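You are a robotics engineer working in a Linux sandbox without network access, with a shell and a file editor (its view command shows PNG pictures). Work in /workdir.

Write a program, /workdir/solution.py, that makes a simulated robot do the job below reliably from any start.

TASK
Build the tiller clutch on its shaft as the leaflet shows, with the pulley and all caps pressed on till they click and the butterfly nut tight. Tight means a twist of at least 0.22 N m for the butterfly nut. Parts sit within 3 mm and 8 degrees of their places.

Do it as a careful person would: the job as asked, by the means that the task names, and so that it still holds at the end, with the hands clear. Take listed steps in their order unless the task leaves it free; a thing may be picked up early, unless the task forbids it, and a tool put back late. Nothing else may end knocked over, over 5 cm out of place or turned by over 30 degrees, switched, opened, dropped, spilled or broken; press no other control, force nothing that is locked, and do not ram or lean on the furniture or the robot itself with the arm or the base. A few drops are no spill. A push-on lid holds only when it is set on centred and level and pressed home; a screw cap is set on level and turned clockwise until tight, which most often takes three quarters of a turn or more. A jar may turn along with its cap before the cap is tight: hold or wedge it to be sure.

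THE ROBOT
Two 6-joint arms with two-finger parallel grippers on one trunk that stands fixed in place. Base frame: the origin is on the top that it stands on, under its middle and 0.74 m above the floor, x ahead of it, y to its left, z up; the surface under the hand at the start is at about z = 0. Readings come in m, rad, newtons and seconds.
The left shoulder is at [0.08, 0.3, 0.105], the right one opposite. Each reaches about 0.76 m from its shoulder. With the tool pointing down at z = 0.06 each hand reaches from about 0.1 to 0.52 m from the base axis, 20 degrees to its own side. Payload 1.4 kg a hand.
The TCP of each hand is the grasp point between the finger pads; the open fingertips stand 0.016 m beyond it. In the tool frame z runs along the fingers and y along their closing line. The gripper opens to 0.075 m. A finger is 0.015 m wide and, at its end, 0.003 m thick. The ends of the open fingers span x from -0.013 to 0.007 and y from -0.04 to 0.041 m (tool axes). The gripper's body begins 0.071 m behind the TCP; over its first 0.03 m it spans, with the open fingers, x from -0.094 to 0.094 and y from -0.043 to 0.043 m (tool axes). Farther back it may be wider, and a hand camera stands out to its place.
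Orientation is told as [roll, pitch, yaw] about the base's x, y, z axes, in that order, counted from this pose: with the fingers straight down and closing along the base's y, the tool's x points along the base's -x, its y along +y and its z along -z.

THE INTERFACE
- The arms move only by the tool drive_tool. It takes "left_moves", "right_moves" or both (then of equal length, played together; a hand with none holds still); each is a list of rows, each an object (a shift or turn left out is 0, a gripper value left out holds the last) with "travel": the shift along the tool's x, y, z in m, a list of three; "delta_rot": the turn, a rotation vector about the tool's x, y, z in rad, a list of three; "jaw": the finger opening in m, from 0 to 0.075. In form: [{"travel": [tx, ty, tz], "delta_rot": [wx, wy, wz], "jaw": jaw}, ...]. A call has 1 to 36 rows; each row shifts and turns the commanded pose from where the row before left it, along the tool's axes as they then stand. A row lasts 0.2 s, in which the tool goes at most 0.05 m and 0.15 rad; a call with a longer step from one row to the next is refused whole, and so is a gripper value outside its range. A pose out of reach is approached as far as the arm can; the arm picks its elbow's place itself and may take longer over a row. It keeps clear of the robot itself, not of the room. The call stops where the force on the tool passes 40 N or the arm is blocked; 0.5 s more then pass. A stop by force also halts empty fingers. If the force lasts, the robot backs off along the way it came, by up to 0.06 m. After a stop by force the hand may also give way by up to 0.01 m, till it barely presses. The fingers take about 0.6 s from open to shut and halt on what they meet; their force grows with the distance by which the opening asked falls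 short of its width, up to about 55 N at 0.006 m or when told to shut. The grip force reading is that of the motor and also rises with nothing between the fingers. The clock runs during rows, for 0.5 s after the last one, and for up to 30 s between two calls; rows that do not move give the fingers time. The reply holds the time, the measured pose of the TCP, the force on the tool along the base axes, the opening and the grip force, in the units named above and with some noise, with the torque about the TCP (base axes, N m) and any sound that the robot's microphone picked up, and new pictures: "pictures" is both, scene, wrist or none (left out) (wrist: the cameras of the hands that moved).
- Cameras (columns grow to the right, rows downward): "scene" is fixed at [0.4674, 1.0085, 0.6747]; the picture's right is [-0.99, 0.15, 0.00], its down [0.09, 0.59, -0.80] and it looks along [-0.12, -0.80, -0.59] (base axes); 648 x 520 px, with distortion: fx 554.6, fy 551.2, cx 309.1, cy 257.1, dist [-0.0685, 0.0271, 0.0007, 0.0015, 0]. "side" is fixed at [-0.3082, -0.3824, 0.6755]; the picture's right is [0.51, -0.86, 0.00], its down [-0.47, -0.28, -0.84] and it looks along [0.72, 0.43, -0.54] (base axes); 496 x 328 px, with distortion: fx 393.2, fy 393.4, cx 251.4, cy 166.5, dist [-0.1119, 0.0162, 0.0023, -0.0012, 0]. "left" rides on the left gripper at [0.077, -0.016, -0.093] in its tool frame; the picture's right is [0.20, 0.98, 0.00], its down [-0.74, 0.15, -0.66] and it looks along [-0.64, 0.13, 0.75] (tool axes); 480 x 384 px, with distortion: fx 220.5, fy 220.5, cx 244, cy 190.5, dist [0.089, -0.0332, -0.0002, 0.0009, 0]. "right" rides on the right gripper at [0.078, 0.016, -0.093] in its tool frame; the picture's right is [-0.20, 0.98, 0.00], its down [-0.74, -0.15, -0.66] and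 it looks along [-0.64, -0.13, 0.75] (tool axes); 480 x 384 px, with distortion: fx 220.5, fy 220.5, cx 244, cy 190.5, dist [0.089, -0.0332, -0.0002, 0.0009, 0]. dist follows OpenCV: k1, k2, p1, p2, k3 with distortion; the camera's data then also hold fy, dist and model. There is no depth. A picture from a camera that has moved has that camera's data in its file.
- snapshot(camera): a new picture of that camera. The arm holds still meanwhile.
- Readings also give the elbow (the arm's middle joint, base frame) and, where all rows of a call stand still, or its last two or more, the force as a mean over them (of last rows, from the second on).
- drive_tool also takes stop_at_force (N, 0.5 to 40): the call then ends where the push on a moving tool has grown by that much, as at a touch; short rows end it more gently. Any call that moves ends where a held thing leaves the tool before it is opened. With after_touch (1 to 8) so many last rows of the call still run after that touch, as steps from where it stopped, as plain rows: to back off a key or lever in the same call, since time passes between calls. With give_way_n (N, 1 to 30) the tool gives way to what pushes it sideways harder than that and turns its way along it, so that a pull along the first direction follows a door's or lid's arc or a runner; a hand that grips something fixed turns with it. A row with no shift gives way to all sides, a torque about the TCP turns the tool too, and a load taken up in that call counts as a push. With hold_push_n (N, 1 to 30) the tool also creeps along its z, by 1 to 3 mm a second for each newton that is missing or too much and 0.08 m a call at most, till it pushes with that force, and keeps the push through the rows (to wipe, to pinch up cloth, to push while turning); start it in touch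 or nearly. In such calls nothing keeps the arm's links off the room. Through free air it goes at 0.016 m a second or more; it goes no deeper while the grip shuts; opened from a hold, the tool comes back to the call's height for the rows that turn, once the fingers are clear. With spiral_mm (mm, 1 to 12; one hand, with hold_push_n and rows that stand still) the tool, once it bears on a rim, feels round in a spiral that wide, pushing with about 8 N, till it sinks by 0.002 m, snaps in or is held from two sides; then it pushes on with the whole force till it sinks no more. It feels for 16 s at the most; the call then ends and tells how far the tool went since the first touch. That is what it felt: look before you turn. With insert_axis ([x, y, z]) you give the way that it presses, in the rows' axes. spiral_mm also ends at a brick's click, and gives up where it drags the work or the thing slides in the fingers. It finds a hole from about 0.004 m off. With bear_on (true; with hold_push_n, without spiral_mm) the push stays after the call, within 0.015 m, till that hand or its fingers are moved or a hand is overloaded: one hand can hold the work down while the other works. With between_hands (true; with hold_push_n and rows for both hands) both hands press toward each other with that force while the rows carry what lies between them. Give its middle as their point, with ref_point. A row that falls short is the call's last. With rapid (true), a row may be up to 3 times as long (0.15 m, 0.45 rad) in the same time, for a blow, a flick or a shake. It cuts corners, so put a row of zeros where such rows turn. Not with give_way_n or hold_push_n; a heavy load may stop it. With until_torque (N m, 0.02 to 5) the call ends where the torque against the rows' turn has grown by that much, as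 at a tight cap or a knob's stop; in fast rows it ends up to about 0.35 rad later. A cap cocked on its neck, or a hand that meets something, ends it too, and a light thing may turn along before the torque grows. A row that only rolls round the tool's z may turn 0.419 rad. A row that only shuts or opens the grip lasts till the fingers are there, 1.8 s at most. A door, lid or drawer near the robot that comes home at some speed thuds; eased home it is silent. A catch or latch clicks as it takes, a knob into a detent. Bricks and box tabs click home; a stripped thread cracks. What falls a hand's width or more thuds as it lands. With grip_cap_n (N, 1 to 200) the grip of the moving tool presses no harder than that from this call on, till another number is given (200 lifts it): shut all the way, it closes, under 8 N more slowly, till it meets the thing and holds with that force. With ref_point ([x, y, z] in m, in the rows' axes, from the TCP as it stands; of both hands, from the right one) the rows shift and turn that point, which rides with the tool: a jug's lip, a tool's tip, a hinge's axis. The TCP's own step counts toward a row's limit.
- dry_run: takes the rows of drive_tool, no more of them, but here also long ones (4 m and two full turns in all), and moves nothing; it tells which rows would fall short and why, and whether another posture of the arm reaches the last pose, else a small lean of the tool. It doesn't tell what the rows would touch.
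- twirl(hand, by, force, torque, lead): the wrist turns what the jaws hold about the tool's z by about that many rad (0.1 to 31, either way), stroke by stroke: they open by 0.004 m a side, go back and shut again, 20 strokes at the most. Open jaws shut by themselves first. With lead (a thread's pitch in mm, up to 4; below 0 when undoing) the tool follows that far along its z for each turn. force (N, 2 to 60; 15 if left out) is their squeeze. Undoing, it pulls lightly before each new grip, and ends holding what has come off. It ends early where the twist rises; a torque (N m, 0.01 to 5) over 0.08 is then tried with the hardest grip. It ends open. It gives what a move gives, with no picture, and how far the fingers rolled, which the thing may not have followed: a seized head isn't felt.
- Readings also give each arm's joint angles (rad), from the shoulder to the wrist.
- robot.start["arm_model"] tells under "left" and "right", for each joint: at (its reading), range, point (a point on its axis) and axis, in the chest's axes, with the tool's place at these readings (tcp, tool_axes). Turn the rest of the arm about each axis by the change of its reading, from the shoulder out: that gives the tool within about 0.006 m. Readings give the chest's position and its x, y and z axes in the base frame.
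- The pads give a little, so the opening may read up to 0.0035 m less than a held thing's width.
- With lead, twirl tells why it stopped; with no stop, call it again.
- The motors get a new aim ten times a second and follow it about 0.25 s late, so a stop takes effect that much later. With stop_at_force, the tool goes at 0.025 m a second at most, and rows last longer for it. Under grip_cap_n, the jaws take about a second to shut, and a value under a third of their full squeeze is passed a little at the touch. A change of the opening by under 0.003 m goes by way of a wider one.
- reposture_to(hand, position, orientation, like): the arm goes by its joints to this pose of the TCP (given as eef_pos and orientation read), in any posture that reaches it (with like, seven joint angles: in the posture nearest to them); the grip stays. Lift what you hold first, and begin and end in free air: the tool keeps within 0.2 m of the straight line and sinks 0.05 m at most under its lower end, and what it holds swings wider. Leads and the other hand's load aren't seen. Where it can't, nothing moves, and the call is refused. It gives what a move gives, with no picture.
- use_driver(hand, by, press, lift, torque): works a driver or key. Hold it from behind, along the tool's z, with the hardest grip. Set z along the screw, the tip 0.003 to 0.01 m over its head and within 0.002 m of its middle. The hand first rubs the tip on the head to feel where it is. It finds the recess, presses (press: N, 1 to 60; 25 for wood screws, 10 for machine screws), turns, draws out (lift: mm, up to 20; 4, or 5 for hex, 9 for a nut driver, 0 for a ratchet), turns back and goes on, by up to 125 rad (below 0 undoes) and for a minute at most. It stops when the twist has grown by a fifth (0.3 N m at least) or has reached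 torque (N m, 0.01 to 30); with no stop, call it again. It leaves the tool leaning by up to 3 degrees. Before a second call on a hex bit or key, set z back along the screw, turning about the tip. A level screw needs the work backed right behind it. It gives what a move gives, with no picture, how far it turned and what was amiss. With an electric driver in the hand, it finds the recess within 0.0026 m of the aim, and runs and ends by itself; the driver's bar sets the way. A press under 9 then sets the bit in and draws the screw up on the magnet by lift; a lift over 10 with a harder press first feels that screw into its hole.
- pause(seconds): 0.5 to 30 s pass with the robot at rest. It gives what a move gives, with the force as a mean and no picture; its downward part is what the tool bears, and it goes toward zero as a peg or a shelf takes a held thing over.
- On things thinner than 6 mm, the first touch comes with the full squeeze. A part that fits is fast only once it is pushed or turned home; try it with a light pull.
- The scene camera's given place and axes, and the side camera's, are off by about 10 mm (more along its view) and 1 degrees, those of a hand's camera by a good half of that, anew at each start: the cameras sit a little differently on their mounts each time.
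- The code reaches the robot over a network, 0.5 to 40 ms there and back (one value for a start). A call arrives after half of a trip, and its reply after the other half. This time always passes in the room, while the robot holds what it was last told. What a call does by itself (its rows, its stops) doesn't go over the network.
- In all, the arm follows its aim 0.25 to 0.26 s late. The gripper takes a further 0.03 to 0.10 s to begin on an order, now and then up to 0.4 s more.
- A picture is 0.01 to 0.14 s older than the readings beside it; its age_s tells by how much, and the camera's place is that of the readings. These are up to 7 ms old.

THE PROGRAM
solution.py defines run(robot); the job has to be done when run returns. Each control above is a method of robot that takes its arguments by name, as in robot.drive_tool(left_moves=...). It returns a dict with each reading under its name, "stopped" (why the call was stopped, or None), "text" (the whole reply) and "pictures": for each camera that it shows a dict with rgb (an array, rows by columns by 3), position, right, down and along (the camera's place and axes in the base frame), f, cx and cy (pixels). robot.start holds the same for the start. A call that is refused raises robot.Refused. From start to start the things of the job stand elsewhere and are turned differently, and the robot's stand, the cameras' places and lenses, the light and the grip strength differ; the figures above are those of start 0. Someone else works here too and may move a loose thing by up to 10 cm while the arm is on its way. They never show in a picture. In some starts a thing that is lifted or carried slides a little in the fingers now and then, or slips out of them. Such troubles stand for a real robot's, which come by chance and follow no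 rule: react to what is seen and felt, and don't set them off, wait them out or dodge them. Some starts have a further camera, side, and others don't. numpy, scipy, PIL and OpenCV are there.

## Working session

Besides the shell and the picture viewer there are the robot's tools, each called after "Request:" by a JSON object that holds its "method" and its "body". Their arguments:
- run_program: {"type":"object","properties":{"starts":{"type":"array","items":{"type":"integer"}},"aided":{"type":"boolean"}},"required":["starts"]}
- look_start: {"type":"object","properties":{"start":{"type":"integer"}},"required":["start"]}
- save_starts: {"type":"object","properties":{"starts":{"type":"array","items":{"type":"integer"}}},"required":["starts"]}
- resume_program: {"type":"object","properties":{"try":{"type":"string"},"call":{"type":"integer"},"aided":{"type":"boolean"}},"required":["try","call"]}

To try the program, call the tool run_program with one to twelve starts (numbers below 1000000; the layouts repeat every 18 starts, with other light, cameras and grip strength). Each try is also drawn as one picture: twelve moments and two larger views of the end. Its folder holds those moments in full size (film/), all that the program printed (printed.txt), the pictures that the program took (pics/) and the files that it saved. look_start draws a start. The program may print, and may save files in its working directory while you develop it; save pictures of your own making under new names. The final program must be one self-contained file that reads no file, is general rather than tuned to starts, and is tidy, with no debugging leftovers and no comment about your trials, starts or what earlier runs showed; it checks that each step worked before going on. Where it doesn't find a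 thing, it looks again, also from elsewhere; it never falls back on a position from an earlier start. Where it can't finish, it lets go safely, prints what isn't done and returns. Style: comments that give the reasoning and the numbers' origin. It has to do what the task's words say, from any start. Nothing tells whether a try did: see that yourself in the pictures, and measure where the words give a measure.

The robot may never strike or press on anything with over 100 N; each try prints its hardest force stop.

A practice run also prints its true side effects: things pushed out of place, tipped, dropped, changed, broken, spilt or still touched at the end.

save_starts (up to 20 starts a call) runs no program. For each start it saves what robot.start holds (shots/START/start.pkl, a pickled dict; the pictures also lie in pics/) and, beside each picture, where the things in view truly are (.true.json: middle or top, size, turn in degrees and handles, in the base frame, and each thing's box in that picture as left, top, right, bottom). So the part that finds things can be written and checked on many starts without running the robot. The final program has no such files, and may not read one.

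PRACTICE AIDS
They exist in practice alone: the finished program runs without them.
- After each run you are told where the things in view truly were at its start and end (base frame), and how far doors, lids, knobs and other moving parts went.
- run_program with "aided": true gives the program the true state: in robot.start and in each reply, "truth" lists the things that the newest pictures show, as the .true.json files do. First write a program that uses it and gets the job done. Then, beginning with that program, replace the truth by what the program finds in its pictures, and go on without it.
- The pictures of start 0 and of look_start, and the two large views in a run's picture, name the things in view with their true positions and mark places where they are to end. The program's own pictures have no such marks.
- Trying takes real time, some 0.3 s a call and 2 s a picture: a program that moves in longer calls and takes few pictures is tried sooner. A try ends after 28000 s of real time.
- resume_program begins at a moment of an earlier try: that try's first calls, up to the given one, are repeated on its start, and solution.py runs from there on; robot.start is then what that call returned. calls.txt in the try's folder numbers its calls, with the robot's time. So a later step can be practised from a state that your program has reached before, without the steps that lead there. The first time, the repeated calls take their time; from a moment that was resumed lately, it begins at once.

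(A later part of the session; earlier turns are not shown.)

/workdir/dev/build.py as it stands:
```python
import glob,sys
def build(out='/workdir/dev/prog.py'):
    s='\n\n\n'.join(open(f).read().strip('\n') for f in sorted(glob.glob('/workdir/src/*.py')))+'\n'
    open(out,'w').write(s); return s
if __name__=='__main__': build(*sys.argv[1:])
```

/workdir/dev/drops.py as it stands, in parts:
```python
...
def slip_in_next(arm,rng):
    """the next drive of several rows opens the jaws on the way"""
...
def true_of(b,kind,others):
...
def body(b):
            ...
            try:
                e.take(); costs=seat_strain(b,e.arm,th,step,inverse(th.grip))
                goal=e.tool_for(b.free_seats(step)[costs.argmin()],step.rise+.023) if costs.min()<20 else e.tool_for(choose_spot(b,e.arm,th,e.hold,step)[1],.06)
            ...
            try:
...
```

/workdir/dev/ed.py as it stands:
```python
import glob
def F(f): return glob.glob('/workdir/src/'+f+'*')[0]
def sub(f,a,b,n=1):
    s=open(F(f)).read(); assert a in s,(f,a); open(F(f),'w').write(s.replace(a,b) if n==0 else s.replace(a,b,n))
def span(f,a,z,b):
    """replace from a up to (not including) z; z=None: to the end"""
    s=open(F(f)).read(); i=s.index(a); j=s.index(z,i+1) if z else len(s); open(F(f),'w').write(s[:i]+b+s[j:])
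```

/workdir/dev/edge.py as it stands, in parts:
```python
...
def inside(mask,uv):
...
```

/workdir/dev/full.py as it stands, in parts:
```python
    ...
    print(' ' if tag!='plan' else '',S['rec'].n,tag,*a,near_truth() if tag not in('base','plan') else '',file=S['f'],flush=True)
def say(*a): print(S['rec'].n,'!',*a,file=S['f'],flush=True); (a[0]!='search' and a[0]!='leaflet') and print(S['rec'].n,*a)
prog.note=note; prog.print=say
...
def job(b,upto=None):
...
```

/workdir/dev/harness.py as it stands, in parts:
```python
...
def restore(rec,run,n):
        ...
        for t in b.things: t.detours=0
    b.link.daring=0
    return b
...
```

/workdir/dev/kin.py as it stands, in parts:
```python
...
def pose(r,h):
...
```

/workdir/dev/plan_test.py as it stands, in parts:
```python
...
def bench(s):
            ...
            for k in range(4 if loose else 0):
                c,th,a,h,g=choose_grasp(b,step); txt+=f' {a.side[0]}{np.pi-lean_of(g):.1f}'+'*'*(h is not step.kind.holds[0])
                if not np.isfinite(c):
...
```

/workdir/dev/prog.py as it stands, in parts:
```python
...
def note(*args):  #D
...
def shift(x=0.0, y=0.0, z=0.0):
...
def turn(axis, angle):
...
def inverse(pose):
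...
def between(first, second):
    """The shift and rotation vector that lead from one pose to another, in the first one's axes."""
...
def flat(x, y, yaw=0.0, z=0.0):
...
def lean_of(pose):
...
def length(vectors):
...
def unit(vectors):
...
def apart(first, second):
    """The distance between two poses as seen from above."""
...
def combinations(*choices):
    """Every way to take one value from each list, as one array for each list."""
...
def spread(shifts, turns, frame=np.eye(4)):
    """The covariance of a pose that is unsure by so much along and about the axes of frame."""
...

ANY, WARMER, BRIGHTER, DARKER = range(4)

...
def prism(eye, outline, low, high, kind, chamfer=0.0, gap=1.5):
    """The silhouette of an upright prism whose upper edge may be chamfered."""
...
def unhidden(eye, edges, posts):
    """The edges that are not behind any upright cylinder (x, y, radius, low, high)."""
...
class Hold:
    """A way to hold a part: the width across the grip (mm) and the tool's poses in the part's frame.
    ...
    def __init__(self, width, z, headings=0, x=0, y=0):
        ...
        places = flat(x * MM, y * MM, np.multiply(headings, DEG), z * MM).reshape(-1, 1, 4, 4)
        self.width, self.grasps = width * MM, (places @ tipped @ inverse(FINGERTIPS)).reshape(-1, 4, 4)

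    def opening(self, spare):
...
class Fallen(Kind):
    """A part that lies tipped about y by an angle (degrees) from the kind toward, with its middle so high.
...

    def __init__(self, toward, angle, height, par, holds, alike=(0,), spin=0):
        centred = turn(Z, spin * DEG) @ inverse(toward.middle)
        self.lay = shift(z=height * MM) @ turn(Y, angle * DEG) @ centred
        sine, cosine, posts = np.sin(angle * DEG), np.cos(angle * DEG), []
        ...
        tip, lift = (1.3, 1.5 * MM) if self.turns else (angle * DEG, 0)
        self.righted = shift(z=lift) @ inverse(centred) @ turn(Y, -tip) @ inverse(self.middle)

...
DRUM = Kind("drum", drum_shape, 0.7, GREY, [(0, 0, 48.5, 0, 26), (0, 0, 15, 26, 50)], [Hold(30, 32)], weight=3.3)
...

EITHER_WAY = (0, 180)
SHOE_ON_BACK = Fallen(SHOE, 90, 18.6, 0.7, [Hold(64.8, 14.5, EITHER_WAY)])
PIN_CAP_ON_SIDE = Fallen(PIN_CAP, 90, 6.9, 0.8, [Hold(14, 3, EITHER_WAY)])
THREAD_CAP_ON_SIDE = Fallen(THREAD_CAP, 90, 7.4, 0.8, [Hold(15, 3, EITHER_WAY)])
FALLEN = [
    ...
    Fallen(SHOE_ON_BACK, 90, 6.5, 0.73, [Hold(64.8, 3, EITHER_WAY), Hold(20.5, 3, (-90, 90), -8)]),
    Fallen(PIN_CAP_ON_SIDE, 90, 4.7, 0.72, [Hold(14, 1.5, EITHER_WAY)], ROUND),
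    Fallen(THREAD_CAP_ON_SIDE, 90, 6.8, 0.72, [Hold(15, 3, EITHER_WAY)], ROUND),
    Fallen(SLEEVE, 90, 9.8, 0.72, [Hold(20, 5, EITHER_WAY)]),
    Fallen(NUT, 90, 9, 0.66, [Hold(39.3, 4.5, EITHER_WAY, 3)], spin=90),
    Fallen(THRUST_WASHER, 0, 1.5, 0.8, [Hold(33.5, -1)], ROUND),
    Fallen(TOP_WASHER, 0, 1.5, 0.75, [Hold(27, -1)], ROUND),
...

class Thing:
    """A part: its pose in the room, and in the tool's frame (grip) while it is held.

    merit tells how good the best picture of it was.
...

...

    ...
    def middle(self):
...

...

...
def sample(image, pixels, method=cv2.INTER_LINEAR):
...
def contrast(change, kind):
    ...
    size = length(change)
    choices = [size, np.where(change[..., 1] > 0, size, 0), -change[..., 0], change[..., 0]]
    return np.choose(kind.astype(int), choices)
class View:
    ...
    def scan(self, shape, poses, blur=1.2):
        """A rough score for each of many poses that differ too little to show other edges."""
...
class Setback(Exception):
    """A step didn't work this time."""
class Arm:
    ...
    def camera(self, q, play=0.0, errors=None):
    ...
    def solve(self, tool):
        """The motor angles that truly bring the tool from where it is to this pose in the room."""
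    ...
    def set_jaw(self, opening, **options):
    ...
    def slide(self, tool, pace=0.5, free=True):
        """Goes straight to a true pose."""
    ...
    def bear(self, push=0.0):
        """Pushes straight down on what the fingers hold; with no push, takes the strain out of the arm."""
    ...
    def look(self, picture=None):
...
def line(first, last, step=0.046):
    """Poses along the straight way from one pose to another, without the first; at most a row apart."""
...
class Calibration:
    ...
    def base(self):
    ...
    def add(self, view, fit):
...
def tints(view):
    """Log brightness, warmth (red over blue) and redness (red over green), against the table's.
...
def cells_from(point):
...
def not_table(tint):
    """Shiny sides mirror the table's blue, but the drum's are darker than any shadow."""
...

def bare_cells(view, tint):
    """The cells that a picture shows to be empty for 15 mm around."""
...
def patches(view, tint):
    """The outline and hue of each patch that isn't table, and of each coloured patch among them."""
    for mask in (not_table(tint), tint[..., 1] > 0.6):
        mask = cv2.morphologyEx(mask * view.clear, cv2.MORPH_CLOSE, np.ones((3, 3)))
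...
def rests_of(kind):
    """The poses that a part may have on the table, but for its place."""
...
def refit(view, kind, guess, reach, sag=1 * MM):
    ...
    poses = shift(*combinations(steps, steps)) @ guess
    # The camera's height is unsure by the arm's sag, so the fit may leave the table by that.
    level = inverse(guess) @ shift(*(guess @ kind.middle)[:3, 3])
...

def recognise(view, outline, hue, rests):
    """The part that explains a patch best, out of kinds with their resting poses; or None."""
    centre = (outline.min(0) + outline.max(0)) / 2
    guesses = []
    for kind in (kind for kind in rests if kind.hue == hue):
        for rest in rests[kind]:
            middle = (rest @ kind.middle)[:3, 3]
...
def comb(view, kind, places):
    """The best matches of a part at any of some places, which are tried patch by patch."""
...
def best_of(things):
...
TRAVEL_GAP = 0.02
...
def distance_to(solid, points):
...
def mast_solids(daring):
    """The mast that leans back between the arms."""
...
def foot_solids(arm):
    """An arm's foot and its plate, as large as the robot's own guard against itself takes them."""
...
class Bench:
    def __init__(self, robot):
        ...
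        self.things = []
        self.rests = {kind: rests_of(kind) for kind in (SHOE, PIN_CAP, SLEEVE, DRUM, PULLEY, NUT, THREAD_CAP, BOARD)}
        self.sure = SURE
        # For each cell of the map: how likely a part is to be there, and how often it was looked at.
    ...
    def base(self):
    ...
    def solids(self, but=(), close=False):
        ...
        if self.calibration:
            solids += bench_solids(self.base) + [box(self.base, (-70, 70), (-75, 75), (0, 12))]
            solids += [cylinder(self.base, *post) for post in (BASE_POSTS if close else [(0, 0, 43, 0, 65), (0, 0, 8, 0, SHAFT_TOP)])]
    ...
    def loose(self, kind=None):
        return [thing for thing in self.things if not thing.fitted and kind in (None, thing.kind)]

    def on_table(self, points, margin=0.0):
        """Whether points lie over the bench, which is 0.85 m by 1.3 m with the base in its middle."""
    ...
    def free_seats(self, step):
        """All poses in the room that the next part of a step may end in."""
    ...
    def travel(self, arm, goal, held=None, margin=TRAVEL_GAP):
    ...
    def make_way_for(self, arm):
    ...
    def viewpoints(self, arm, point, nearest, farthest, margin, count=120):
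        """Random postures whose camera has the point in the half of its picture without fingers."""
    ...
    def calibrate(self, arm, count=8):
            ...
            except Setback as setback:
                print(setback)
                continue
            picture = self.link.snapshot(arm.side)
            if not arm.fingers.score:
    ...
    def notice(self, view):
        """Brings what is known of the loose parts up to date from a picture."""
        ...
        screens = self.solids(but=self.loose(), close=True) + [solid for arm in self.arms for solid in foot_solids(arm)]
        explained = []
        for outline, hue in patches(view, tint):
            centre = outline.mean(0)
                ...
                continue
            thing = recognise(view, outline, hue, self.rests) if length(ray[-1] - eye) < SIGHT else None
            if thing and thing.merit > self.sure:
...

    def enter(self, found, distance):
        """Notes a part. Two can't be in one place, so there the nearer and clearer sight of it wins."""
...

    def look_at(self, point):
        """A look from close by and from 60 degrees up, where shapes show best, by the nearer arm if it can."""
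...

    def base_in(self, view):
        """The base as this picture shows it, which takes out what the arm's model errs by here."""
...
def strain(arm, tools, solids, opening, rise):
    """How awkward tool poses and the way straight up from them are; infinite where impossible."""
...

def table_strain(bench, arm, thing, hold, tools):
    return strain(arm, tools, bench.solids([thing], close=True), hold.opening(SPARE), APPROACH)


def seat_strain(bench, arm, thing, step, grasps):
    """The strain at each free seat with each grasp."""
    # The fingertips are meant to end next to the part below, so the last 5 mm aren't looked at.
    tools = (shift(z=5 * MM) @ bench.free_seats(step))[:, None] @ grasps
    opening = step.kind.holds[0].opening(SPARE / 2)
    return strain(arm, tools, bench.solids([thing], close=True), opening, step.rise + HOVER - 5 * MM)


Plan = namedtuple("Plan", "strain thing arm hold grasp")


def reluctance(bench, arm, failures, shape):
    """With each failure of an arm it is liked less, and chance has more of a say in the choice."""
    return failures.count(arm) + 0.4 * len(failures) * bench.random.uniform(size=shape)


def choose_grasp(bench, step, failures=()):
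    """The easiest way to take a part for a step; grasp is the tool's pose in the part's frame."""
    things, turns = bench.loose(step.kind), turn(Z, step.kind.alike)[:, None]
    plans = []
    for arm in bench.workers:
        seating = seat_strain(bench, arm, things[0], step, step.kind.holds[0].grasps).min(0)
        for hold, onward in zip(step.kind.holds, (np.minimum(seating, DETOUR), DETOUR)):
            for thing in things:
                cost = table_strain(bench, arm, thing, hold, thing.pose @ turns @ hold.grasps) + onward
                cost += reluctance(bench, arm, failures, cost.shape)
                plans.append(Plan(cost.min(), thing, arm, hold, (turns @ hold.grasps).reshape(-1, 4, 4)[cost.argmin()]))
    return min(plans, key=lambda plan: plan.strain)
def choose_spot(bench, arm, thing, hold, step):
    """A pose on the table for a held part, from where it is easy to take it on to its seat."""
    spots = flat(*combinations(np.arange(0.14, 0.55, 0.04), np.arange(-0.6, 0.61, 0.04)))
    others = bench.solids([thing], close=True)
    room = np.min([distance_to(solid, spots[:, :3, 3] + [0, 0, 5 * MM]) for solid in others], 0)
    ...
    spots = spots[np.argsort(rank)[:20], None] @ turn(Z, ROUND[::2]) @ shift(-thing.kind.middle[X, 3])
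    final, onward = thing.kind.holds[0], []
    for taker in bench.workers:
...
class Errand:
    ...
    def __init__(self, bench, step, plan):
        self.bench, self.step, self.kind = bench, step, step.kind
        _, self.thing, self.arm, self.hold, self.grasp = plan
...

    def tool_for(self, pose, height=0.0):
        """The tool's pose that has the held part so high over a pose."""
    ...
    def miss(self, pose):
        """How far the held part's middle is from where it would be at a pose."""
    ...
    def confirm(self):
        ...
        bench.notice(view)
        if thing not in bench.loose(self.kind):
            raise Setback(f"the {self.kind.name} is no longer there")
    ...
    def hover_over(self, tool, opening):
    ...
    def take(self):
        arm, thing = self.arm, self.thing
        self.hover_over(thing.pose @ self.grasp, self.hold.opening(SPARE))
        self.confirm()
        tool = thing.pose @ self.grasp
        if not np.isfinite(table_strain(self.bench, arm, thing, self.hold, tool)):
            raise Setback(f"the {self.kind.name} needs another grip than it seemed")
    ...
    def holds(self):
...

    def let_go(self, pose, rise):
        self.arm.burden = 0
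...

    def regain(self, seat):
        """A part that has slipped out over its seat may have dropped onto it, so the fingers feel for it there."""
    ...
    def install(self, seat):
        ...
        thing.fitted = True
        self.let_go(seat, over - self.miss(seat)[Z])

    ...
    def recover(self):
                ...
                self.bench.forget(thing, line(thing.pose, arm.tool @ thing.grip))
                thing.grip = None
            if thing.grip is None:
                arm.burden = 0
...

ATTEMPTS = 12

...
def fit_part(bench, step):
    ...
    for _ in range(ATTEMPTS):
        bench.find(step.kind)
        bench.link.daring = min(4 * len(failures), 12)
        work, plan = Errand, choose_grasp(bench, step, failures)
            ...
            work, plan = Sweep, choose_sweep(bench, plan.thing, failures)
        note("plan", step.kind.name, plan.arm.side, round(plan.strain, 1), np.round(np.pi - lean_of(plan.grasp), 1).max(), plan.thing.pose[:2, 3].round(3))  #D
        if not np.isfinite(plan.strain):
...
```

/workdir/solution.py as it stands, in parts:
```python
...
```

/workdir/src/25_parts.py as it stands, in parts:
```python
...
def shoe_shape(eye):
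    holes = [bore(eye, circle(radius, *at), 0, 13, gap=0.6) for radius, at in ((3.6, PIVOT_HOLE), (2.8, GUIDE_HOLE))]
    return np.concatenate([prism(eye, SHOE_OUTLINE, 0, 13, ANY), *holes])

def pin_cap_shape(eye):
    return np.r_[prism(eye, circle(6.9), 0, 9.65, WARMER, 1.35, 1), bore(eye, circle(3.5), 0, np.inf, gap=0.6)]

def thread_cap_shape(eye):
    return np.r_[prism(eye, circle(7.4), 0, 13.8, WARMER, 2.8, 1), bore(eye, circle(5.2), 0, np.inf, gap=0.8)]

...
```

View /workdir/view/a.png

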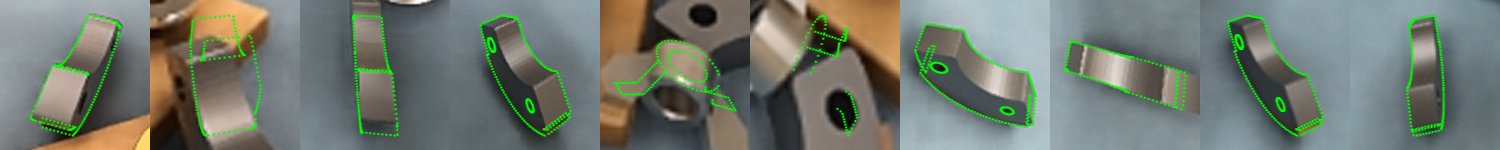

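```bash
cd /workdir/dev && sed -n '/^def nut_shape/,/^def [a-m,o-z]/p' ../src/25_parts.py; python3 - <<'E'
from ed import *
sub('25','''    return np.concatenate([prism(eye, SHOE_OUTLINE, 0, 13, ANY), *holes])''','''    core = [(x, y, 8.5, 0, 13) for x, y in arc(32, -37, 37, 8)]
    return unhidden(eye, np.concatenate([prism(eye, SHOE_OUTLINE, 0, 13, ANY), *holes]), core)''')
sub('20','ANY, WARMER, BRIGHTER, DARKER = range(4)','''# MOUTH is the rim of the hole in a cap, which is darker inside.
ANY, WARMER, BRIGHTER, DARKER, MOUTH = range(5)''')
sub('25','np.inf, gap=0.6','np.inf, MOUTH, 0.6'); sub('25','np.inf, gap=0.8','np.inf, MOUTH, 0.8')
sub('30','-change[..., 0], change[..., 0]]','-change[..., 0], change[..., 0], change[..., 0]]')
span('55','    # The camera\'s height is unsure','def recognise','''    # The camera's height is unsure by the arm's sag, so the fit may leave the table by that; a part on its side may rock.
    level = inverse(guess) @ shift(*(guess @ kind.middle)[:3, 3])
    doubt = spread([0.02, 0.02, sag], [0.1 if kind.turns == 1 else 0.004, 0.004, 0.15], kind.middle)
    fit = view.fit(kind.shape, guess, doubt, (3, 2, 2), poses[view.scan(kind.shape, poses).argmax()])
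    x, y, *_, yaw = between(guess @ level, fit.pose @ level)
    edges = view.edges(kind.shape, fit.pose)
    shown = min(1, fit.count / min(len(edges), 150))
    # A cap's outline is much the same whichever way up it is, so a mouth that shows has to count for more.
    par = kind.par * (1 - 0.7 * np.mean(edges[:, 6] == MOUTH))
    return Thing(kind, guess @ level @ flat(x, y, yaw) @ inverse(level), fit.score * shown / par)


''')
sub('27','6.9, 0.8,','6.9, 0.92,'); sub('27','7.4, 0.8,','7.4, 0.92,'); sub('27','4.7, 0.72','4.7, 0.86'); sub('27','6.8, 0.72','6.8, 0.86'); sub('27','18.6, 0.7,','18.6, 0.62,')
E
python3 t53.py | cut -c1-1300 | sed 's/[0-9]* t0 UP [^;]*; //g'; cat ../src/87_nut.py | sed -n '1,200p'
```

```text
def nut_shape(eye):
    """The nut's sides mirror the table, so only its top ring and the ridges of its wings count."""
    ridge = np.array([[7.4, -2, 12.7], [10.3, -2, 20.9], [16.9, -2, 21.8], [16.9, 2, 21.8], [10.3, 2, 20.9], [7.4, 2, 12.7]])
    edges = [loop(circle(8.57), 12, WARMER, 1.2), bore(eye, circle(5.23), 0, 12.15, ANY)]
    for side in (1, -1):
        wing = strokes(ridge[:-1] * [side, side, 1], ridge[1:] * [side, side, 1], WARMER, 0.8)
        edges.append(wing[(wing[:, Z] > 19.5) | (side * eye[X] < 0.3 * eye[Z])])
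    return unhidden(eye, np.concatenate(edges), [(x, 0, 2.5, 4, 17) for x in (-17, -13, 13, 17)])


# Of a finger, in mm in the tool's frame: x, the distance from its inner face, and z.
FINGER_EDGES = np.array([
    [[5.72, 3.04, 15.0], [5.75, 7.31, -8.9]],
    [[6.04, 7.52, -11.0], [5.82, 24.42, -50.8]],
    [[-42.87, 1.72, -24.9], [-7.04, -0.24, 15.0]],
    [[6.03, 0.2, 16.0], [6.03, 2.8, 16.0]],
])
# Its cross sections from the tip to the root: z, the x of its back, and its thickness.
FINGER_SECTIONS = np.array([[16, -6.3, 3], [-10, -29.5, 7.4], [-28, -46, 15], [-42, -66, 21], [-52, -94, 26]])
FINGER_FRONT = 5.8


def finger_shape(opening, eye):
shoe 18 t15 UP 0.56 f1 0.38 f2 0.47; 19 t15 up 0.46 f1 0.47 F2 0.47; 0 t90 up 0.31 F1 0.48 f2 0.27; 1 t90 up 0.36 F1 0.55 f2 0.33; 16 t90 up 0.35 F1 0.61 f2 0.33; 17 t90 up 0.31 F1 1.02 f2 0.28; 42 t90 up 0.37 F1 1.21 f2 0.35; 43 t90 up 0.30 F1 1.07 f2 0.32; 84 t90 up 0.32 F1 0.50 f2 0.28; 85 t90 up 0.30 F1 0.74 f2 0.29; 44 t155 up 0.42 f1 0.45 F2 0.48; 45 t155 up 0.50 f1 0.47 F2 0.56; 14 t180 up 0.77 f1 0.52 F2 1.08; 15 t180 up 0.77 f1 0.38 F2 1.04; 64 t180 up 0.85 f1 0.69 F2 1.20; 65 t180 up 0.72 f1 0.48 F2 1.06; 66 t180 up 0.83 f1 0.45 F2 1.13; 67 t180 up 0.71 f1 0.40 F2 1.05
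pin cap 110 t90 up 0.71 F1 0.87 f2 0.45; 111 t90 up 0.54 F1 0.93 f2 0.55; 22 t180 up 1.05 f1 0.87 F2 1.31; 23 t180 up 0.97 f1 0.84 F2 1.24; 6 t180 up 1.00 f1 0.86 F2 1.25; 7 t180 UP 1.04 f1 0.67 f2 0.83; 90 t180 up 0.99 f1 0.88 F2 1.36; 91 t180 up 0.92 f1 0.80 F2 1.28
thrust washer 8 t0 FLAT 1.00 lean 0.60; 9 t0 FLAT 1.19 lean 1.02; 26 t6 FLAT 0.94 lean 0.60; 27 t6 FLAT 0.84 lean 0.60; 72 t23 flat 0.51 LEAN 0.92; 73 t23 flat 0.44 LEAN 0.81; 50 t24 flat 0.43 LEAN 0.89; 51 t24 flat 0.41 LEAN 0.87; 112 t160 flat 0.56 LEAN 0.94; 113 t160 flat 0.75 LEAN 1.20
thread cap 124 t0 up 0.53 F1 0.55 f2 0.46; 38 t90 up 0.60 F1 0.88 f2 0.45; 39 t90 up 0.62 F1 0.91 f2 0.53; 12 t125 up 0.59 F1 0.76 f2 0.57; 13 t125 UP 0.72 f1 0.61 f2 0.53; 100 t180 up 0.77 f1 0.69 F2 1.08; 101 t180 up 1.01 f1 0.76 F2 1.16; 62 t180 up 1.03 f1 0.87 F2 1.14; 63 t180 up 0.94 f1 0.63 F2 1.08
bearing sleeve 114 t90 up 0.33 F1 1.13; 115 t90 up 0.28 F1 1.06; 28 t90 up 0.34 F1 0.99; 29 t90 up 0.27 F1 0.90; 52 t90 up 0.33 F1 0.95; 53 t90 up 0.41 F1 1.13; 74 t90 up 0.28 F1 0.95; 75 t90 up 0.35 F1 1.07; 92 t90 up 0.22 F1 0.98; 93 t90 up 0.28 F1 0.85
top washer 120 t0 FLAT 1.11 lean 0.56; 121 t0 FLAT 1.22 lean 0.63; 34 t0 flat 0.65 LEAN 0.70; 35 t0 FLAT 0.77 lean 0.64; 58 t52 flat 0.50 LEAN 0.84; 59 t52 flat 0.47 LEAN 0.65; 98 t180 FLAT 0.62 lean 0.43; 99 t180 FLAT 0.76 lean 0.41
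butterfly nut 123 t0 up 0.62 F1 0.64; 36 t86 up 0.46 F1 0.48; 37 t86 up 0.47 F1 0.54
# --------------------------------------------------------------------------------------------
# The butterfly nut. Over the shaft the hand can't always point straight down, so it swings
# round the shaft as it is, stroke by stroke. Closing fingers turn the nut to a grip on its hub
# or on its wing tips, however it stands.
# --------------------------------------------------------------------------------------------

# The wings span 39 mm.
CLEAR_OF_WINGS = 0.054
THREAD_PITCH = 1.5 * MM
# The nut runs with 0.04 N m. Readings err by up to 0.1 N m, hence the margin over 0.22 N m.
SEATED, TIGHT = 0.15, 0.38
STROKE_ROWS = 25
HUB = Hold(18, 3)


def choose_stroke(bench, nut, failures):
    """The longest clockwise stroke round the nut, half a turn at most, as a plan with its tool poses."""
    headings = -np.arange(2 * STROKE_ROWS) * np.pi / STROKE_ROWS
    grasps = turn(Z, headings)[:, None] @ HUB.grasps
    strokes = (np.arange(len(headings))[:, None] + np.arange(STROKE_ROWS + 1)) % len(headings)
    plans = []
    for arm in bench.workers:
        cost = strain(arm, nut.pose @ grasps, bench.solids([nut], close=True), CLEAR_OF_WINGS, APPROACH)
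        cost = np.maximum.accumulate(cost[strokes], 1) - np.arange(STROKE_ROWS + 1)[:, None]
        cost += 3 * reluctance(bench, arm, failures, cost.shape)
        first, rows, grasp = np.unravel_index(cost.argmin(), cost.shape)
        plans.append(Plan(cost.min(), nut, arm, HUB, grasps[strokes[first, : rows + 1], grasp]))
    return min(plans, key=lambda plan: plan.strain)


class Tightening(Errand):
    def height_seen(self):
        """Looks how high over its seat the nut is, and notes how its wings stand."""
        bench, nut = self.bench, self.thing
        self.arm.set_jaw(WIDEST)
        view = self.arm.look()
        seat = bench.base_in(view) @ inverse(bench.base) @ nut.pose
        doubt = spread([0.4 * MM, 0.4 * MM, 2 * MM], [0.01, 0.01, 0.05])
        fits = []
        for yaw in np.arange(0, np.pi, 10 * DEG):
            poses = seat @ flat(0, 0, yaw, np.arange(-3, 12) * MM)
            fits.append(view.fit(NUT.outline, poses[view.scan(NUT.outline, poses).argmax()], doubt, (2, 2)))
        fit = max(fits, key=lambda fit: fit.score)
        note("verify", view, NUT.outline, seat, fit)  #D
        nut.pose = nut.pose @ turn(Z, yaw_of(inverse(seat) @ fit.pose))
        return (fit.pose - seat)[Z, 3]

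    def carry_out(self):
        """Runs the nut down with a light grip; once it is seated, one stroke with a firm grip tightens it."""
        arm, stroke = self.arm, self.thing.pose @ self.grasp
        middle = len(stroke) // 2
        self.hover_over(stroke[middle], WIDEST)
        height = max(self.height_seen(), 0)
        arm.jaw = CLEAR_OF_WINGS
        arm.slide(shift(z=height) @ stroke[middle])
        squeeze, torque = 20, SEATED
        for _ in range(40):
            path = arm.solve(shift(z=height) @ stroke)
            arm.follow(path[length(path - arm.q).argmin() :: -1])
            arm.set_jaw(0, grip_cap_n=squeeze)
            stopped = arm.drive((path + arm.bias + arm.give(path, 3))[1:], until_torque=torque)
            note("stroke", len(stroke), arm.opening, arm.force, arm.torque, stopped[:60])  #D
            self.release()
            height = max(height - THREAD_PITCH * len(stroke) / STROKE_ROWS / 2, 0)
            if "torque" in stopped:
                if torque == TIGHT:
                    break
                squeeze, torque = 200, TIGHT
        else:
            raise Setback("the butterfly nut doesn't come tight")
        at = length(path - arm.q).argmin()
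        arm.follow(path[np.linspace(at, middle, abs(at - middle) + 1).astype(int)])
        arm.slide(shift(z=APPROACH) @ stroke[middle])
        if self.height_seen() > 3 * MM:
            raise Setback("the butterfly nut is tight, but seems to be short of its seat")

    def release(self):
        self.arm.bear()
        self.arm.set_jaw(CLEAR_OF_WINGS)

    def back_off(self):
        self.release()
        super().back_off()
```

```bash
cd /workdir/dev && python3 - <<'E'
from ed import *
sub('27','''    Fallen(NUT, 90, 9, 0.66, [Hold(39.3, 4.5, EITHER_WAY, 3)], spin=90),
''','')
sub('55','def recognise(view, outline, hue, rests):','def recognise(view, outline, hue, kinds):')
sub('55','out of kinds with their resting poses; or None','out of some kinds; or None')
sub('55','''for kind in rests if kind.hue == hue):
        for rest in rests[kind]:''','''for kind in kinds if kind.hue == hue):
        for rest in rests_of(kind):''')
sub('27','EITHER_WAY = (0, 180)','STANDING = [SHOE, PIN_CAP, SLEEVE, DRUM, PULLEY, NUT, THREAD_CAP, BOARD]\n\nEITHER_WAY = (0, 180)')
span('70','        self.rests =','        self.sure','''        # The kind of which a part may have fallen, and so may lie anyhow.
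        self.dropped = None
''')
sub('70','kind in (None, thing.kind)]','kind in (None, thing.kind.upright)]')
sub('70','''        explained = []
''','''        kinds, explained = STANDING + fallen_kinds(self.dropped), []
''')
sub('70','hue, self.rests)','hue, kinds)')
sub('27','''

class Thing:''','''

def fallen_kinds(upright):
    return [kind for kind in FALLEN if kind.upright is upright]


class Thing:''')
sub('70','''    def enter(self''','''    def comb_for_dropped(self, view):
        """Seeks a dropped part on and against other things, where it doesn't show as a patch of its own."""
        tint, eye, solids = tints(view), view.pose[:3, 3], self.solids(close=True)
        steps = np.arange(-0.3, 0.3, 2.5 * MM)
        places = np.transpose(combinations(eye[X] + steps, eye[Y] + steps, [0.0]))
        for top, solid in sorted(((solid.pose[Z, 3] + solid.half[Z], solid) for solid in solids), key=lambda level: level[0]):
            if top < 0.1 and solid.half[X] + solid.rounding > 0.0105:
                places[distance_to(solid, places * [1, 1, 0] + [0, 0, top - MM]) < 0, Z] = top
        marked = not_table(tint) if self.dropped.hue == GREY else coloured(tint)
        marked = cv2.dilate(marked * view.clear, np.ones((15, 15)))
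        pixels = view.pixels(shift(z=5 * MM), places.reshape(len(steps), -1, 3))
        places = places[(sample(marked, pixels).ravel() > 0) & (length(places - eye) < 0.33) & self.on_table(places)]
        found = best_of(
            thing
            for kind in STANDING + FALLEN
            if kind.upright is self.dropped
            for thing in comb(view, kind, places)
            if min(distance_to(solid, np.linspace(eye, thing.middle[:3, 3], 100)).min() for solid in solids) > 0
        )
        if found and found.merit > self.sure:
            note("comb", view, found.kind.shape, found.pose, Fit(found.pose, 0, 0, found.merit, 0))  #D
            found.merit -= length(found.middle[:3, 3] - eye)
            self.things.append(found)

    def enter(self''')
sub('55','''def bare_cells''','''def coloured(tint):
    return tint[..., 1] > 0.6


def bare_cells''')
sub('55','(not_table(tint), tint[..., 1] > 0.6)','(not_table(tint), coloured(tint))')
span('70','    def look_at','    def base_in','''    def look_at(self, point, whim):
        """A look from close by and from 60 degrees up, where shapes show best, by the nearer arm if it can.

        The greater whim is, the more the side that it looks from is left to chance.
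        """
        for arm in sorted(self.workers, key=lambda arm: length(FEET[arm.side][:3, 3] - point) + whim * self.random.normal()):
            self.make_way_for(arm)
            q = self.viewpoints(arm, point, 0.23, SIGHT, TRAVEL_GAP)
            if len(q):
                sight = arm.camera(q)[:, :3, 3] - point
                cost = length(sight) + 0.4 * abs(unit(sight)[:, Z] - 0.86) + 0.03 * length(q - arm.q)
                self.travel(arm, q[np.argmin(cost + whim * unit(sight)[:, :2] @ self.random.normal(size=2))])
                arm.set_jaw(WIDEST)
                return arm.look()
        raise Setback("no camera gets there")

    def search(self, wanted, looks):
        """Looks where a part is likeliest to be, till there are as many loose ones as wanted."""
        points = CELLS.reshape(-1, 3) + [0, 0, 5 * MM]
        reach = np.min([cells_from(FEET[arm.side][:3, 3]) for arm in self.workers], 0)
        within = (self.on_table(CELLS, 0.03) & (reach < 0.8)) * np.exp(-((cells_from(self.base[:3, 3]) / 0.35) ** 2))
        for _ in range(looks):
            if all(len(self.loose(kind)) >= count for kind, count in wanted.items()):
                return
            # Only a dropped part can be on or against the base and the other parts.
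            taken = mast_solids(0) + self.leaflet if self.dropped in wanted else self.solids(close=True)
            taken += [solid for arm in self.arms for solid in foot_solids(arm)]
            free = np.min([distance_to(solid, points) for solid in taken], 0).reshape(within.shape)
            promise = self.chance * within * np.clip(0.2 + free / 0.035, 0, 1) ** 2 * 0.1**self.looks
            cell = cv2.GaussianBlur(promise, (0, 0), 5).argmax()
            whim = 0.07 * self.looks.flat[cell]
            self.looks[cells_from(points[cell]) < 0.06] += 1
            print("search", points[cell][:2].round(2), [k.name for k, c in wanted.items() if len(self.loose(k)) < c])  #D
            try:
                view = self.look_at(points[cell], whim)
            except Setback as setback:
                print(f"Leaving out a look, as {setback}.")
                continue
            self.notice(view)
            if self.dropped in wanted and not self.loose(self.dropped):
                self.comb_for_dropped(view)

    def find(self, kind):
        """Makes sure that a loose part of a kind is known; if need be it allows for a fall, then for a poorer sight."""
        self.search({kind: 1}, 8)
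        for self.sure in (SURE, 0.85 * SURE):
            if not self.loose(kind):
                self.dropped = kind
                self.looks = np.minimum(self.looks, 1)
                self.search({kind: 1}, 20)
        self.sure = SURE
        if not self.loose(kind):
            raise Setback(f"no {kind.name} is to be seen")

''')
sub('70','(-75, 75), (0, 12))]','(-75, 75), (0, 10))]')
sub('70','''                print(setback)
                continue
            picture''','''                print(f"Leaving out a look, as {setback}.")
                continue
            picture''')
sub('27','''        self.width, self.grasps =''','''        # Fingertips that go lower than 2.5 mm may touch what the part lies on, and are meant to.
        self.sink = max(2.5 - z, 0) * MM
        self.width, self.grasps =''')
span('80','def table_strain','Plan =','''def table_strain(bench, arm, thing, hold, tools):
    return strain(arm, shift(z=hold.sink) @ tools, bench.solids([thing], close=True), hold.opening(SPARE), APPROACH)


def free_spots(bench, thing, kind, count):
    """Poses (spot, turn) for a kind on the table where it is known to be bare and both arms reach well."""
    spots = flat(*combinations(np.arange(0.14, 0.55, 0.04), np.arange(-0.6, 0.61, 0.04)))
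    room = np.min([distance_to(solid, spots[:, :3, 3] + [0, 0, 5 * MM]) for solid in bench.solids([thing], close=True)], 0)
    unseen = np.array([np.minimum(bench.chance[cells_from(spot[:3, 3]) < 0.06], 1).mean() for spot in spots])
    reach = np.sort([abs(apart(spots, FEET[worker.side]) - 0.36) for worker in bench.workers], 0)
    rank = reach[0] + 0.5 * reach[-1] - 4 * np.minimum(room, 0.11) + 0.5 * unseen + 9 * ~bench.on_table(spots[:, :3, 3], 0.1)
    return spots[np.argsort(rank)[:count], None] @ turn(Z, ROUND[::2]) @ shift(-kind.middle[X, 3])


def goals_for(bench, thing, step):
    """The poses that a part may be carried to next: its seats or, if it has to be righted first, the table."""
    kind = thing.kind
    goals = free_spots(bench, thing, kind.toward, 8).reshape(-1, 4, 4) if kind.turns else bench.free_seats(step)
    return goals @ kind.righted


def goal_strain(bench, arm, thing, step, grasps):
    """The strain at each goal with each grasp."""
    # The fingertips are meant to end next to the part below, so the last 5 mm to a seat aren't looked at.
    low, high = (0, APPROACH) if thing.kind.turns else (5 * MM, step.rise + HOVER)
    tools = (shift(z=low) @ goals_for(bench, thing, step))[:, None] @ grasps
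    return strain(arm, tools, bench.solids([thing], close=True), thing.kind.holds[0].opening(SPARE / 2), high - low)


''')
sub('80','''    things, turns = bench.loose(step.kind), turn(Z, step.kind.alike)[:, None]
    plans = []
''','''    kind = min((thing.kind for thing in bench.loose(step.kind)), key=lambda kind: kind.turns)
    things = [thing for thing in bench.loose() if thing.kind is kind]
    turns, plans = turn(Z, kind.alike)[:, None], []
''')
sub('80','seat_strain(bench, arm, things[0], step, step.kind.holds[0]','goal_strain(bench, arm, things[0], step, kind.holds[0]')
sub('80','zip(step.kind.holds,','zip(kind.holds,')
span('80','''    spots = flat(*combinations(np.arange(0.14, 0.55, 0.04), np.arange(-0.6, 0.61, 0.04)))
    others''','    final, onward','''    spots = free_spots(bench, thing, thing.kind, 20)
''')
sub('80','seat_strain(','goal_strain(',0)
span('85','''        self.bench, self.step, self.kind = bench, step, step.kind''','    def tool_for','''        self.bench, self.step, self.kind = bench, step, plan.thing.kind
        _, self.thing, self.arm, self.hold, self.grasp = plan

    def carry_out(self):
        """Takes the part and fits or rights it, or puts it down for a better grip; each detour makes it less choosy."""
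        self.take()
        costs = goal_strain(self.bench, self.arm, self.thing, self.step, inverse(self.thing.grip))
        goal = goals_for(self.bench, self.thing, self.step)[costs.argmin()]
        if self.hold is not self.kind.holds[0] or costs.min() > DETOUR * (1 + self.thing.detours + self.kind.turns):
            self.put_down()
        elif self.kind.turns:
            self.set_down(goal, arrived=True)
        else:
            self.install(goal)

''')
sub('85','if thing not in bench.loose(self.kind):','if thing not in bench.things or thing.kind is not self.kind:')
sub('85','''        arm, thing = self.arm, self.thing
        self.hover_over(thing.pose''','''        arm, thing = self.arm, self.thing
        # Of the part's poses that look alike, the one is taken whose y is nearest to the fingers' closing line.
        alike = max(turn(Z, self.kind.alike), key=lambda alike: alike[:, Y] @ self.grasp[:, Y])
        thing.pose, self.grasp = thing.pose @ alike, inverse(alike) @ self.grasp
        self.hover_over(thing.pose''')
span('85','    def let_go','    def regain','''    def let_go(self, pose, rise, arrived=False):
        """Leaves the part at a pose; if it has arrived at its goal, it is righted there."""
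        arm, thing = self.arm, self.thing
        arm.burden = 0
        arm.bear()
        arm.set_jaw(self.hold.opening(SPARE / 2))
        thing.pose, thing.grip, thing.merit = pose, None, float(arrived)
        if arrived:
            thing.kind, thing.pose = self.kind.toward, pose @ inverse(self.kind.righted)
        arm.slide(shift(z=rise) @ arm.tool)

    def put_down(self):
        """Sets the part on a free spot of the table, to be taken anew."""
        cost, spot = choose_spot(self.bench, self.arm, self.thing, self.hold, self.step)
        if not np.isfinite(cost):
            raise Setback(f"there is no place to put the {self.kind.name} down")
        self.thing.detours += 1
        self.set_down(spot)

    def set_down(self, spot, arrived=False):
        self.bench.travel(self.arm, self.arm.solve(self.tool_for(spot, APPROACH)), self.thing)
        self.arm.slide(self.tool_for(spot, 0.012))
        if self.arm.opening < EMPTY:
            raise Setback(f"the {self.kind.name} has slipped out of the fingers")
        self.arm.slide(self.tool_for(spot, -2 * MM), 0.2, free=False)
        note("down", (self.miss(spot) / MM).round(1), self.arm.force)  #D
        self.let_go(spot, APPROACH, arrived)

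''')
sub('85','self.let_go(seat, over - self.miss(seat)[Z])','self.let_go(seat, over - self.miss(seat)[Z], arrived=True)')
sub('85','''                thing.grip = None
            if thing.grip is None:''','''                self.bench.dropped, thing.grip = self.kind.upright, None
            if thing.grip is None:''')
sub('85','''                    print(setback)''','''                    print(f"Recovering by other means, as {setback}.")''')
sub('90','''        bench.find(step.kind)
''','''        if len(failures) > 2:
            bench.dropped = step.kind
        bench.find(step.kind)
''')
sub('90','ATTEMPTS = 12','ATTEMPTS = 18')
sub('90','note("plan", step.kind.name, plan.arm.side,','note("plan", step.kind.name, plan.arm.side, "F%d" % FALLEN.index(plan.thing.kind) if plan.thing.kind in FALLEN else "",')
sub('27',', alike=(0,), spin=0):\n        centred = turn(Z, spin * DEG) @ inverse(toward.middle)\n',', alike=(0,)):\n')
sub('27','@ centred','@ inverse(toward.middle)'); sub('27','inverse(centred)','toward.middle')
E
sed -i 's/seat_strain/goal_strain/' plan_test.py drops.py; sed -i 's/    b.link.daring=0/    b.link.daring=0; b.__dict__.setdefault("dropped",None)/' harness.py
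cat > t55.py <<'E'
from plan_test import *
b=bench(int(sys.argv[1])); rng=np.random.default_rng(0); T=b.things
for K in FALLEN:
    step=[s for s in STEPS if s.kind is K.upright][0]; o=[]; t0=time.time()
    for _ in range(4):
        while 1:
            p=b.base@flat(*rng.uniform(-.2,.2,2),rng.uniform(0,7)); b.things=[t for t in T if t.kind is not K.upright]
            if min(distance_to(s,p[None,:3,3]+[0,0,.005]) for s in b.solids(close=True))>.025: break
        th=Thing(K,p); b.things.append(th); c,_,a,h,g=choose_grasp(b,step)
        al=max(turn(Z,K.alike),key=lambda x:x[:,1]@g[:,1]); g=inverse(al)@g
        o.append(f'{a.side[0]} {np.pi-lean_of(g):.1f} {c:.1f} ({goal_strain(b,a,th,step,g).min():.1f})')
    print(K.name,K.turns,*o,round(time.time()-t0),sep=' | ',flush=True)
E
python3 t55.py 3
```

```text
shoe | 1 | r 0.5 4.6 (2.5) | r 0.3 7.3 (inf) | r 0.7 3.8 (1.8) | r 0.7 3.9 (1.8) | 9
pin cap | 1 | r 0.1 7.0 (inf) | r 0.6 3.7 (1.8) | r 0.7 4.1 (1.8) | r 0.1 7.0 (inf) | 10
thread cap | 1 | r 0.2 7.1 (inf) | l 0.7 3.6 (1.7) | r 0.0 7.0 (inf) | r 0.4 7.4 (inf) | 10
shoe | 2 | r 0.4 7.6 (inf) | r 0.5 4.8 (2.1) | r 0.1 7.3 (inf) | r 0.1 6.9 (inf) | 9
pin cap | 2 | r 0.6 3.6 (1.8) | l 0.7 3.6 (inf) | r 0.6 3.7 (1.8) | l 0.7 3.6 (inf) | 11
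thread cap | 2 | l 0.7 3.9 (inf) | r 0.6 3.7 (1.8) | r 0.7 3.7 (inf) | r 0.6 3.6 (1.8) | 11
bearing sleeve | 1 | r 0.5 4.3 (2.2) | r 0.7 4.0 (1.8) | r 0.3 7.3 (inf) | r 0.6 4.0 (2.2) | 10
thrust washer | 0 | r 0.2 2.3 (1.3) | r 0.2 2.3 (1.3) | r 0.2 2.4 (1.3) | r 0.2 2.4 (1.3) | 1
top washer | 0 | r 0.2 2.2 (1.2) | r 0.2 2.3 (1.2) | r 0.2 2.3 (1.2) | r 0.2 2.2 (1.2) | 1
thrust washer | 0 | r 0.2 2.9 (1.9) | r 0.3 4.1 (2.0) | r 0.1 2.5 (1.4) | r 0.1 2.4 (1.4) | 1
top washer | 0 | r 0.2 2.5 (1.5) | r 0.1 2.6 (1.6) | r 0.3 3.6 (2.3) | r 0.0 2.6 (1.5) | 1
```

```bash
cd /workdir/dev && python3 - <<'E'
from ed import *
sub('80','''Plan = namedtuple("Plan", "strain thing arm hold grasp")''','''# grasp is the tool's pose in the part's frame, once that has been given a turn that leaves the part alike.
Plan = namedtuple("Plan", "strain thing arm hold grasp turn", defaults=[np.eye(4)])''')
sub('80','''for a step; grasp is the tool's pose in the part's frame."""''','''for a step."""''')
sub('80','''                plans.append(Plan(cost.min(), thing, arm, hold, (turns @ hold.grasps).reshape(-1, 4, 4)[cost.argmin()]))''','''                alike, grasp = np.unravel_index(cost.argmin(), cost.shape)
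                plans.append(Plan(cost.min(), thing, arm, hold, hold.grasps[grasp], turns[alike, 0]))''')
span('85',"        # Of the part's poses that look alike",'        self.hover_over(thing.pose','')
sub('85','''        _, self.thing, self.arm, self.hold, self.grasp = plan
''','''        self.thing, self.arm, self.hold, self.grasp = plan.thing, plan.arm, plan.hold, plan.grasp
        self.thing.pose = self.thing.pose @ plan.turn
''')
E
sed -i 's/c,th,a,h,g=choose/c,th,a,h,g,tu=choose/' plan_test.py
cat > chaos.py <<'E'
from drops import *
def body(b,p=.45,once=True):
    rng=np.random.default_rng(int(b.base[0,3]*1e6)); travel=Bench.travel; seen=set()
    def t(self,arm,goal,held=None,margin=TRAVEL_GAP):
        key=sum(t.fitted for t in self.things)
        if held and key not in seen and held.kind is not DRUM:
            seen.add(key)
            if rng.random()<p: slip_in_next(arm,rng)
        try: travel(self,arm,goal,held,margin)
        except Setback as e:
            if 'emul' in str(e):
                x=true_of(self,held.kind.upright,[t for t in self.things if t is not held]); say('DROPPED',held.kind.name,x and (x['centre'],x['tilt'],round(length(x['centre'][:2]-b.base[:2,3])*1000)))
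            raise
        finally: self.link.__dict__.pop('call',0)
    Bench.travel=t
    try: job(b)
    finally: Bench.travel=travel
E
python3 build.py; echo "import sys; sys.path.insert(0,'/workdir/dev'); import chaos; run=chaos.main(body=chaos.body)" > ../solution.py
sed -i "s/(a\[0\]!='search' and a\[0\]!='leaflet') and print(S\['rec'\].n,\*a)/(a[0]!='search' and 'emul' not in a[0]) and print(S['rec'].n,' '.join(map(str,a)).replace('Trying again, as the ','')[:300 if 'File' in a[0] else 90])/" full.py
```

```text
(no output)
```

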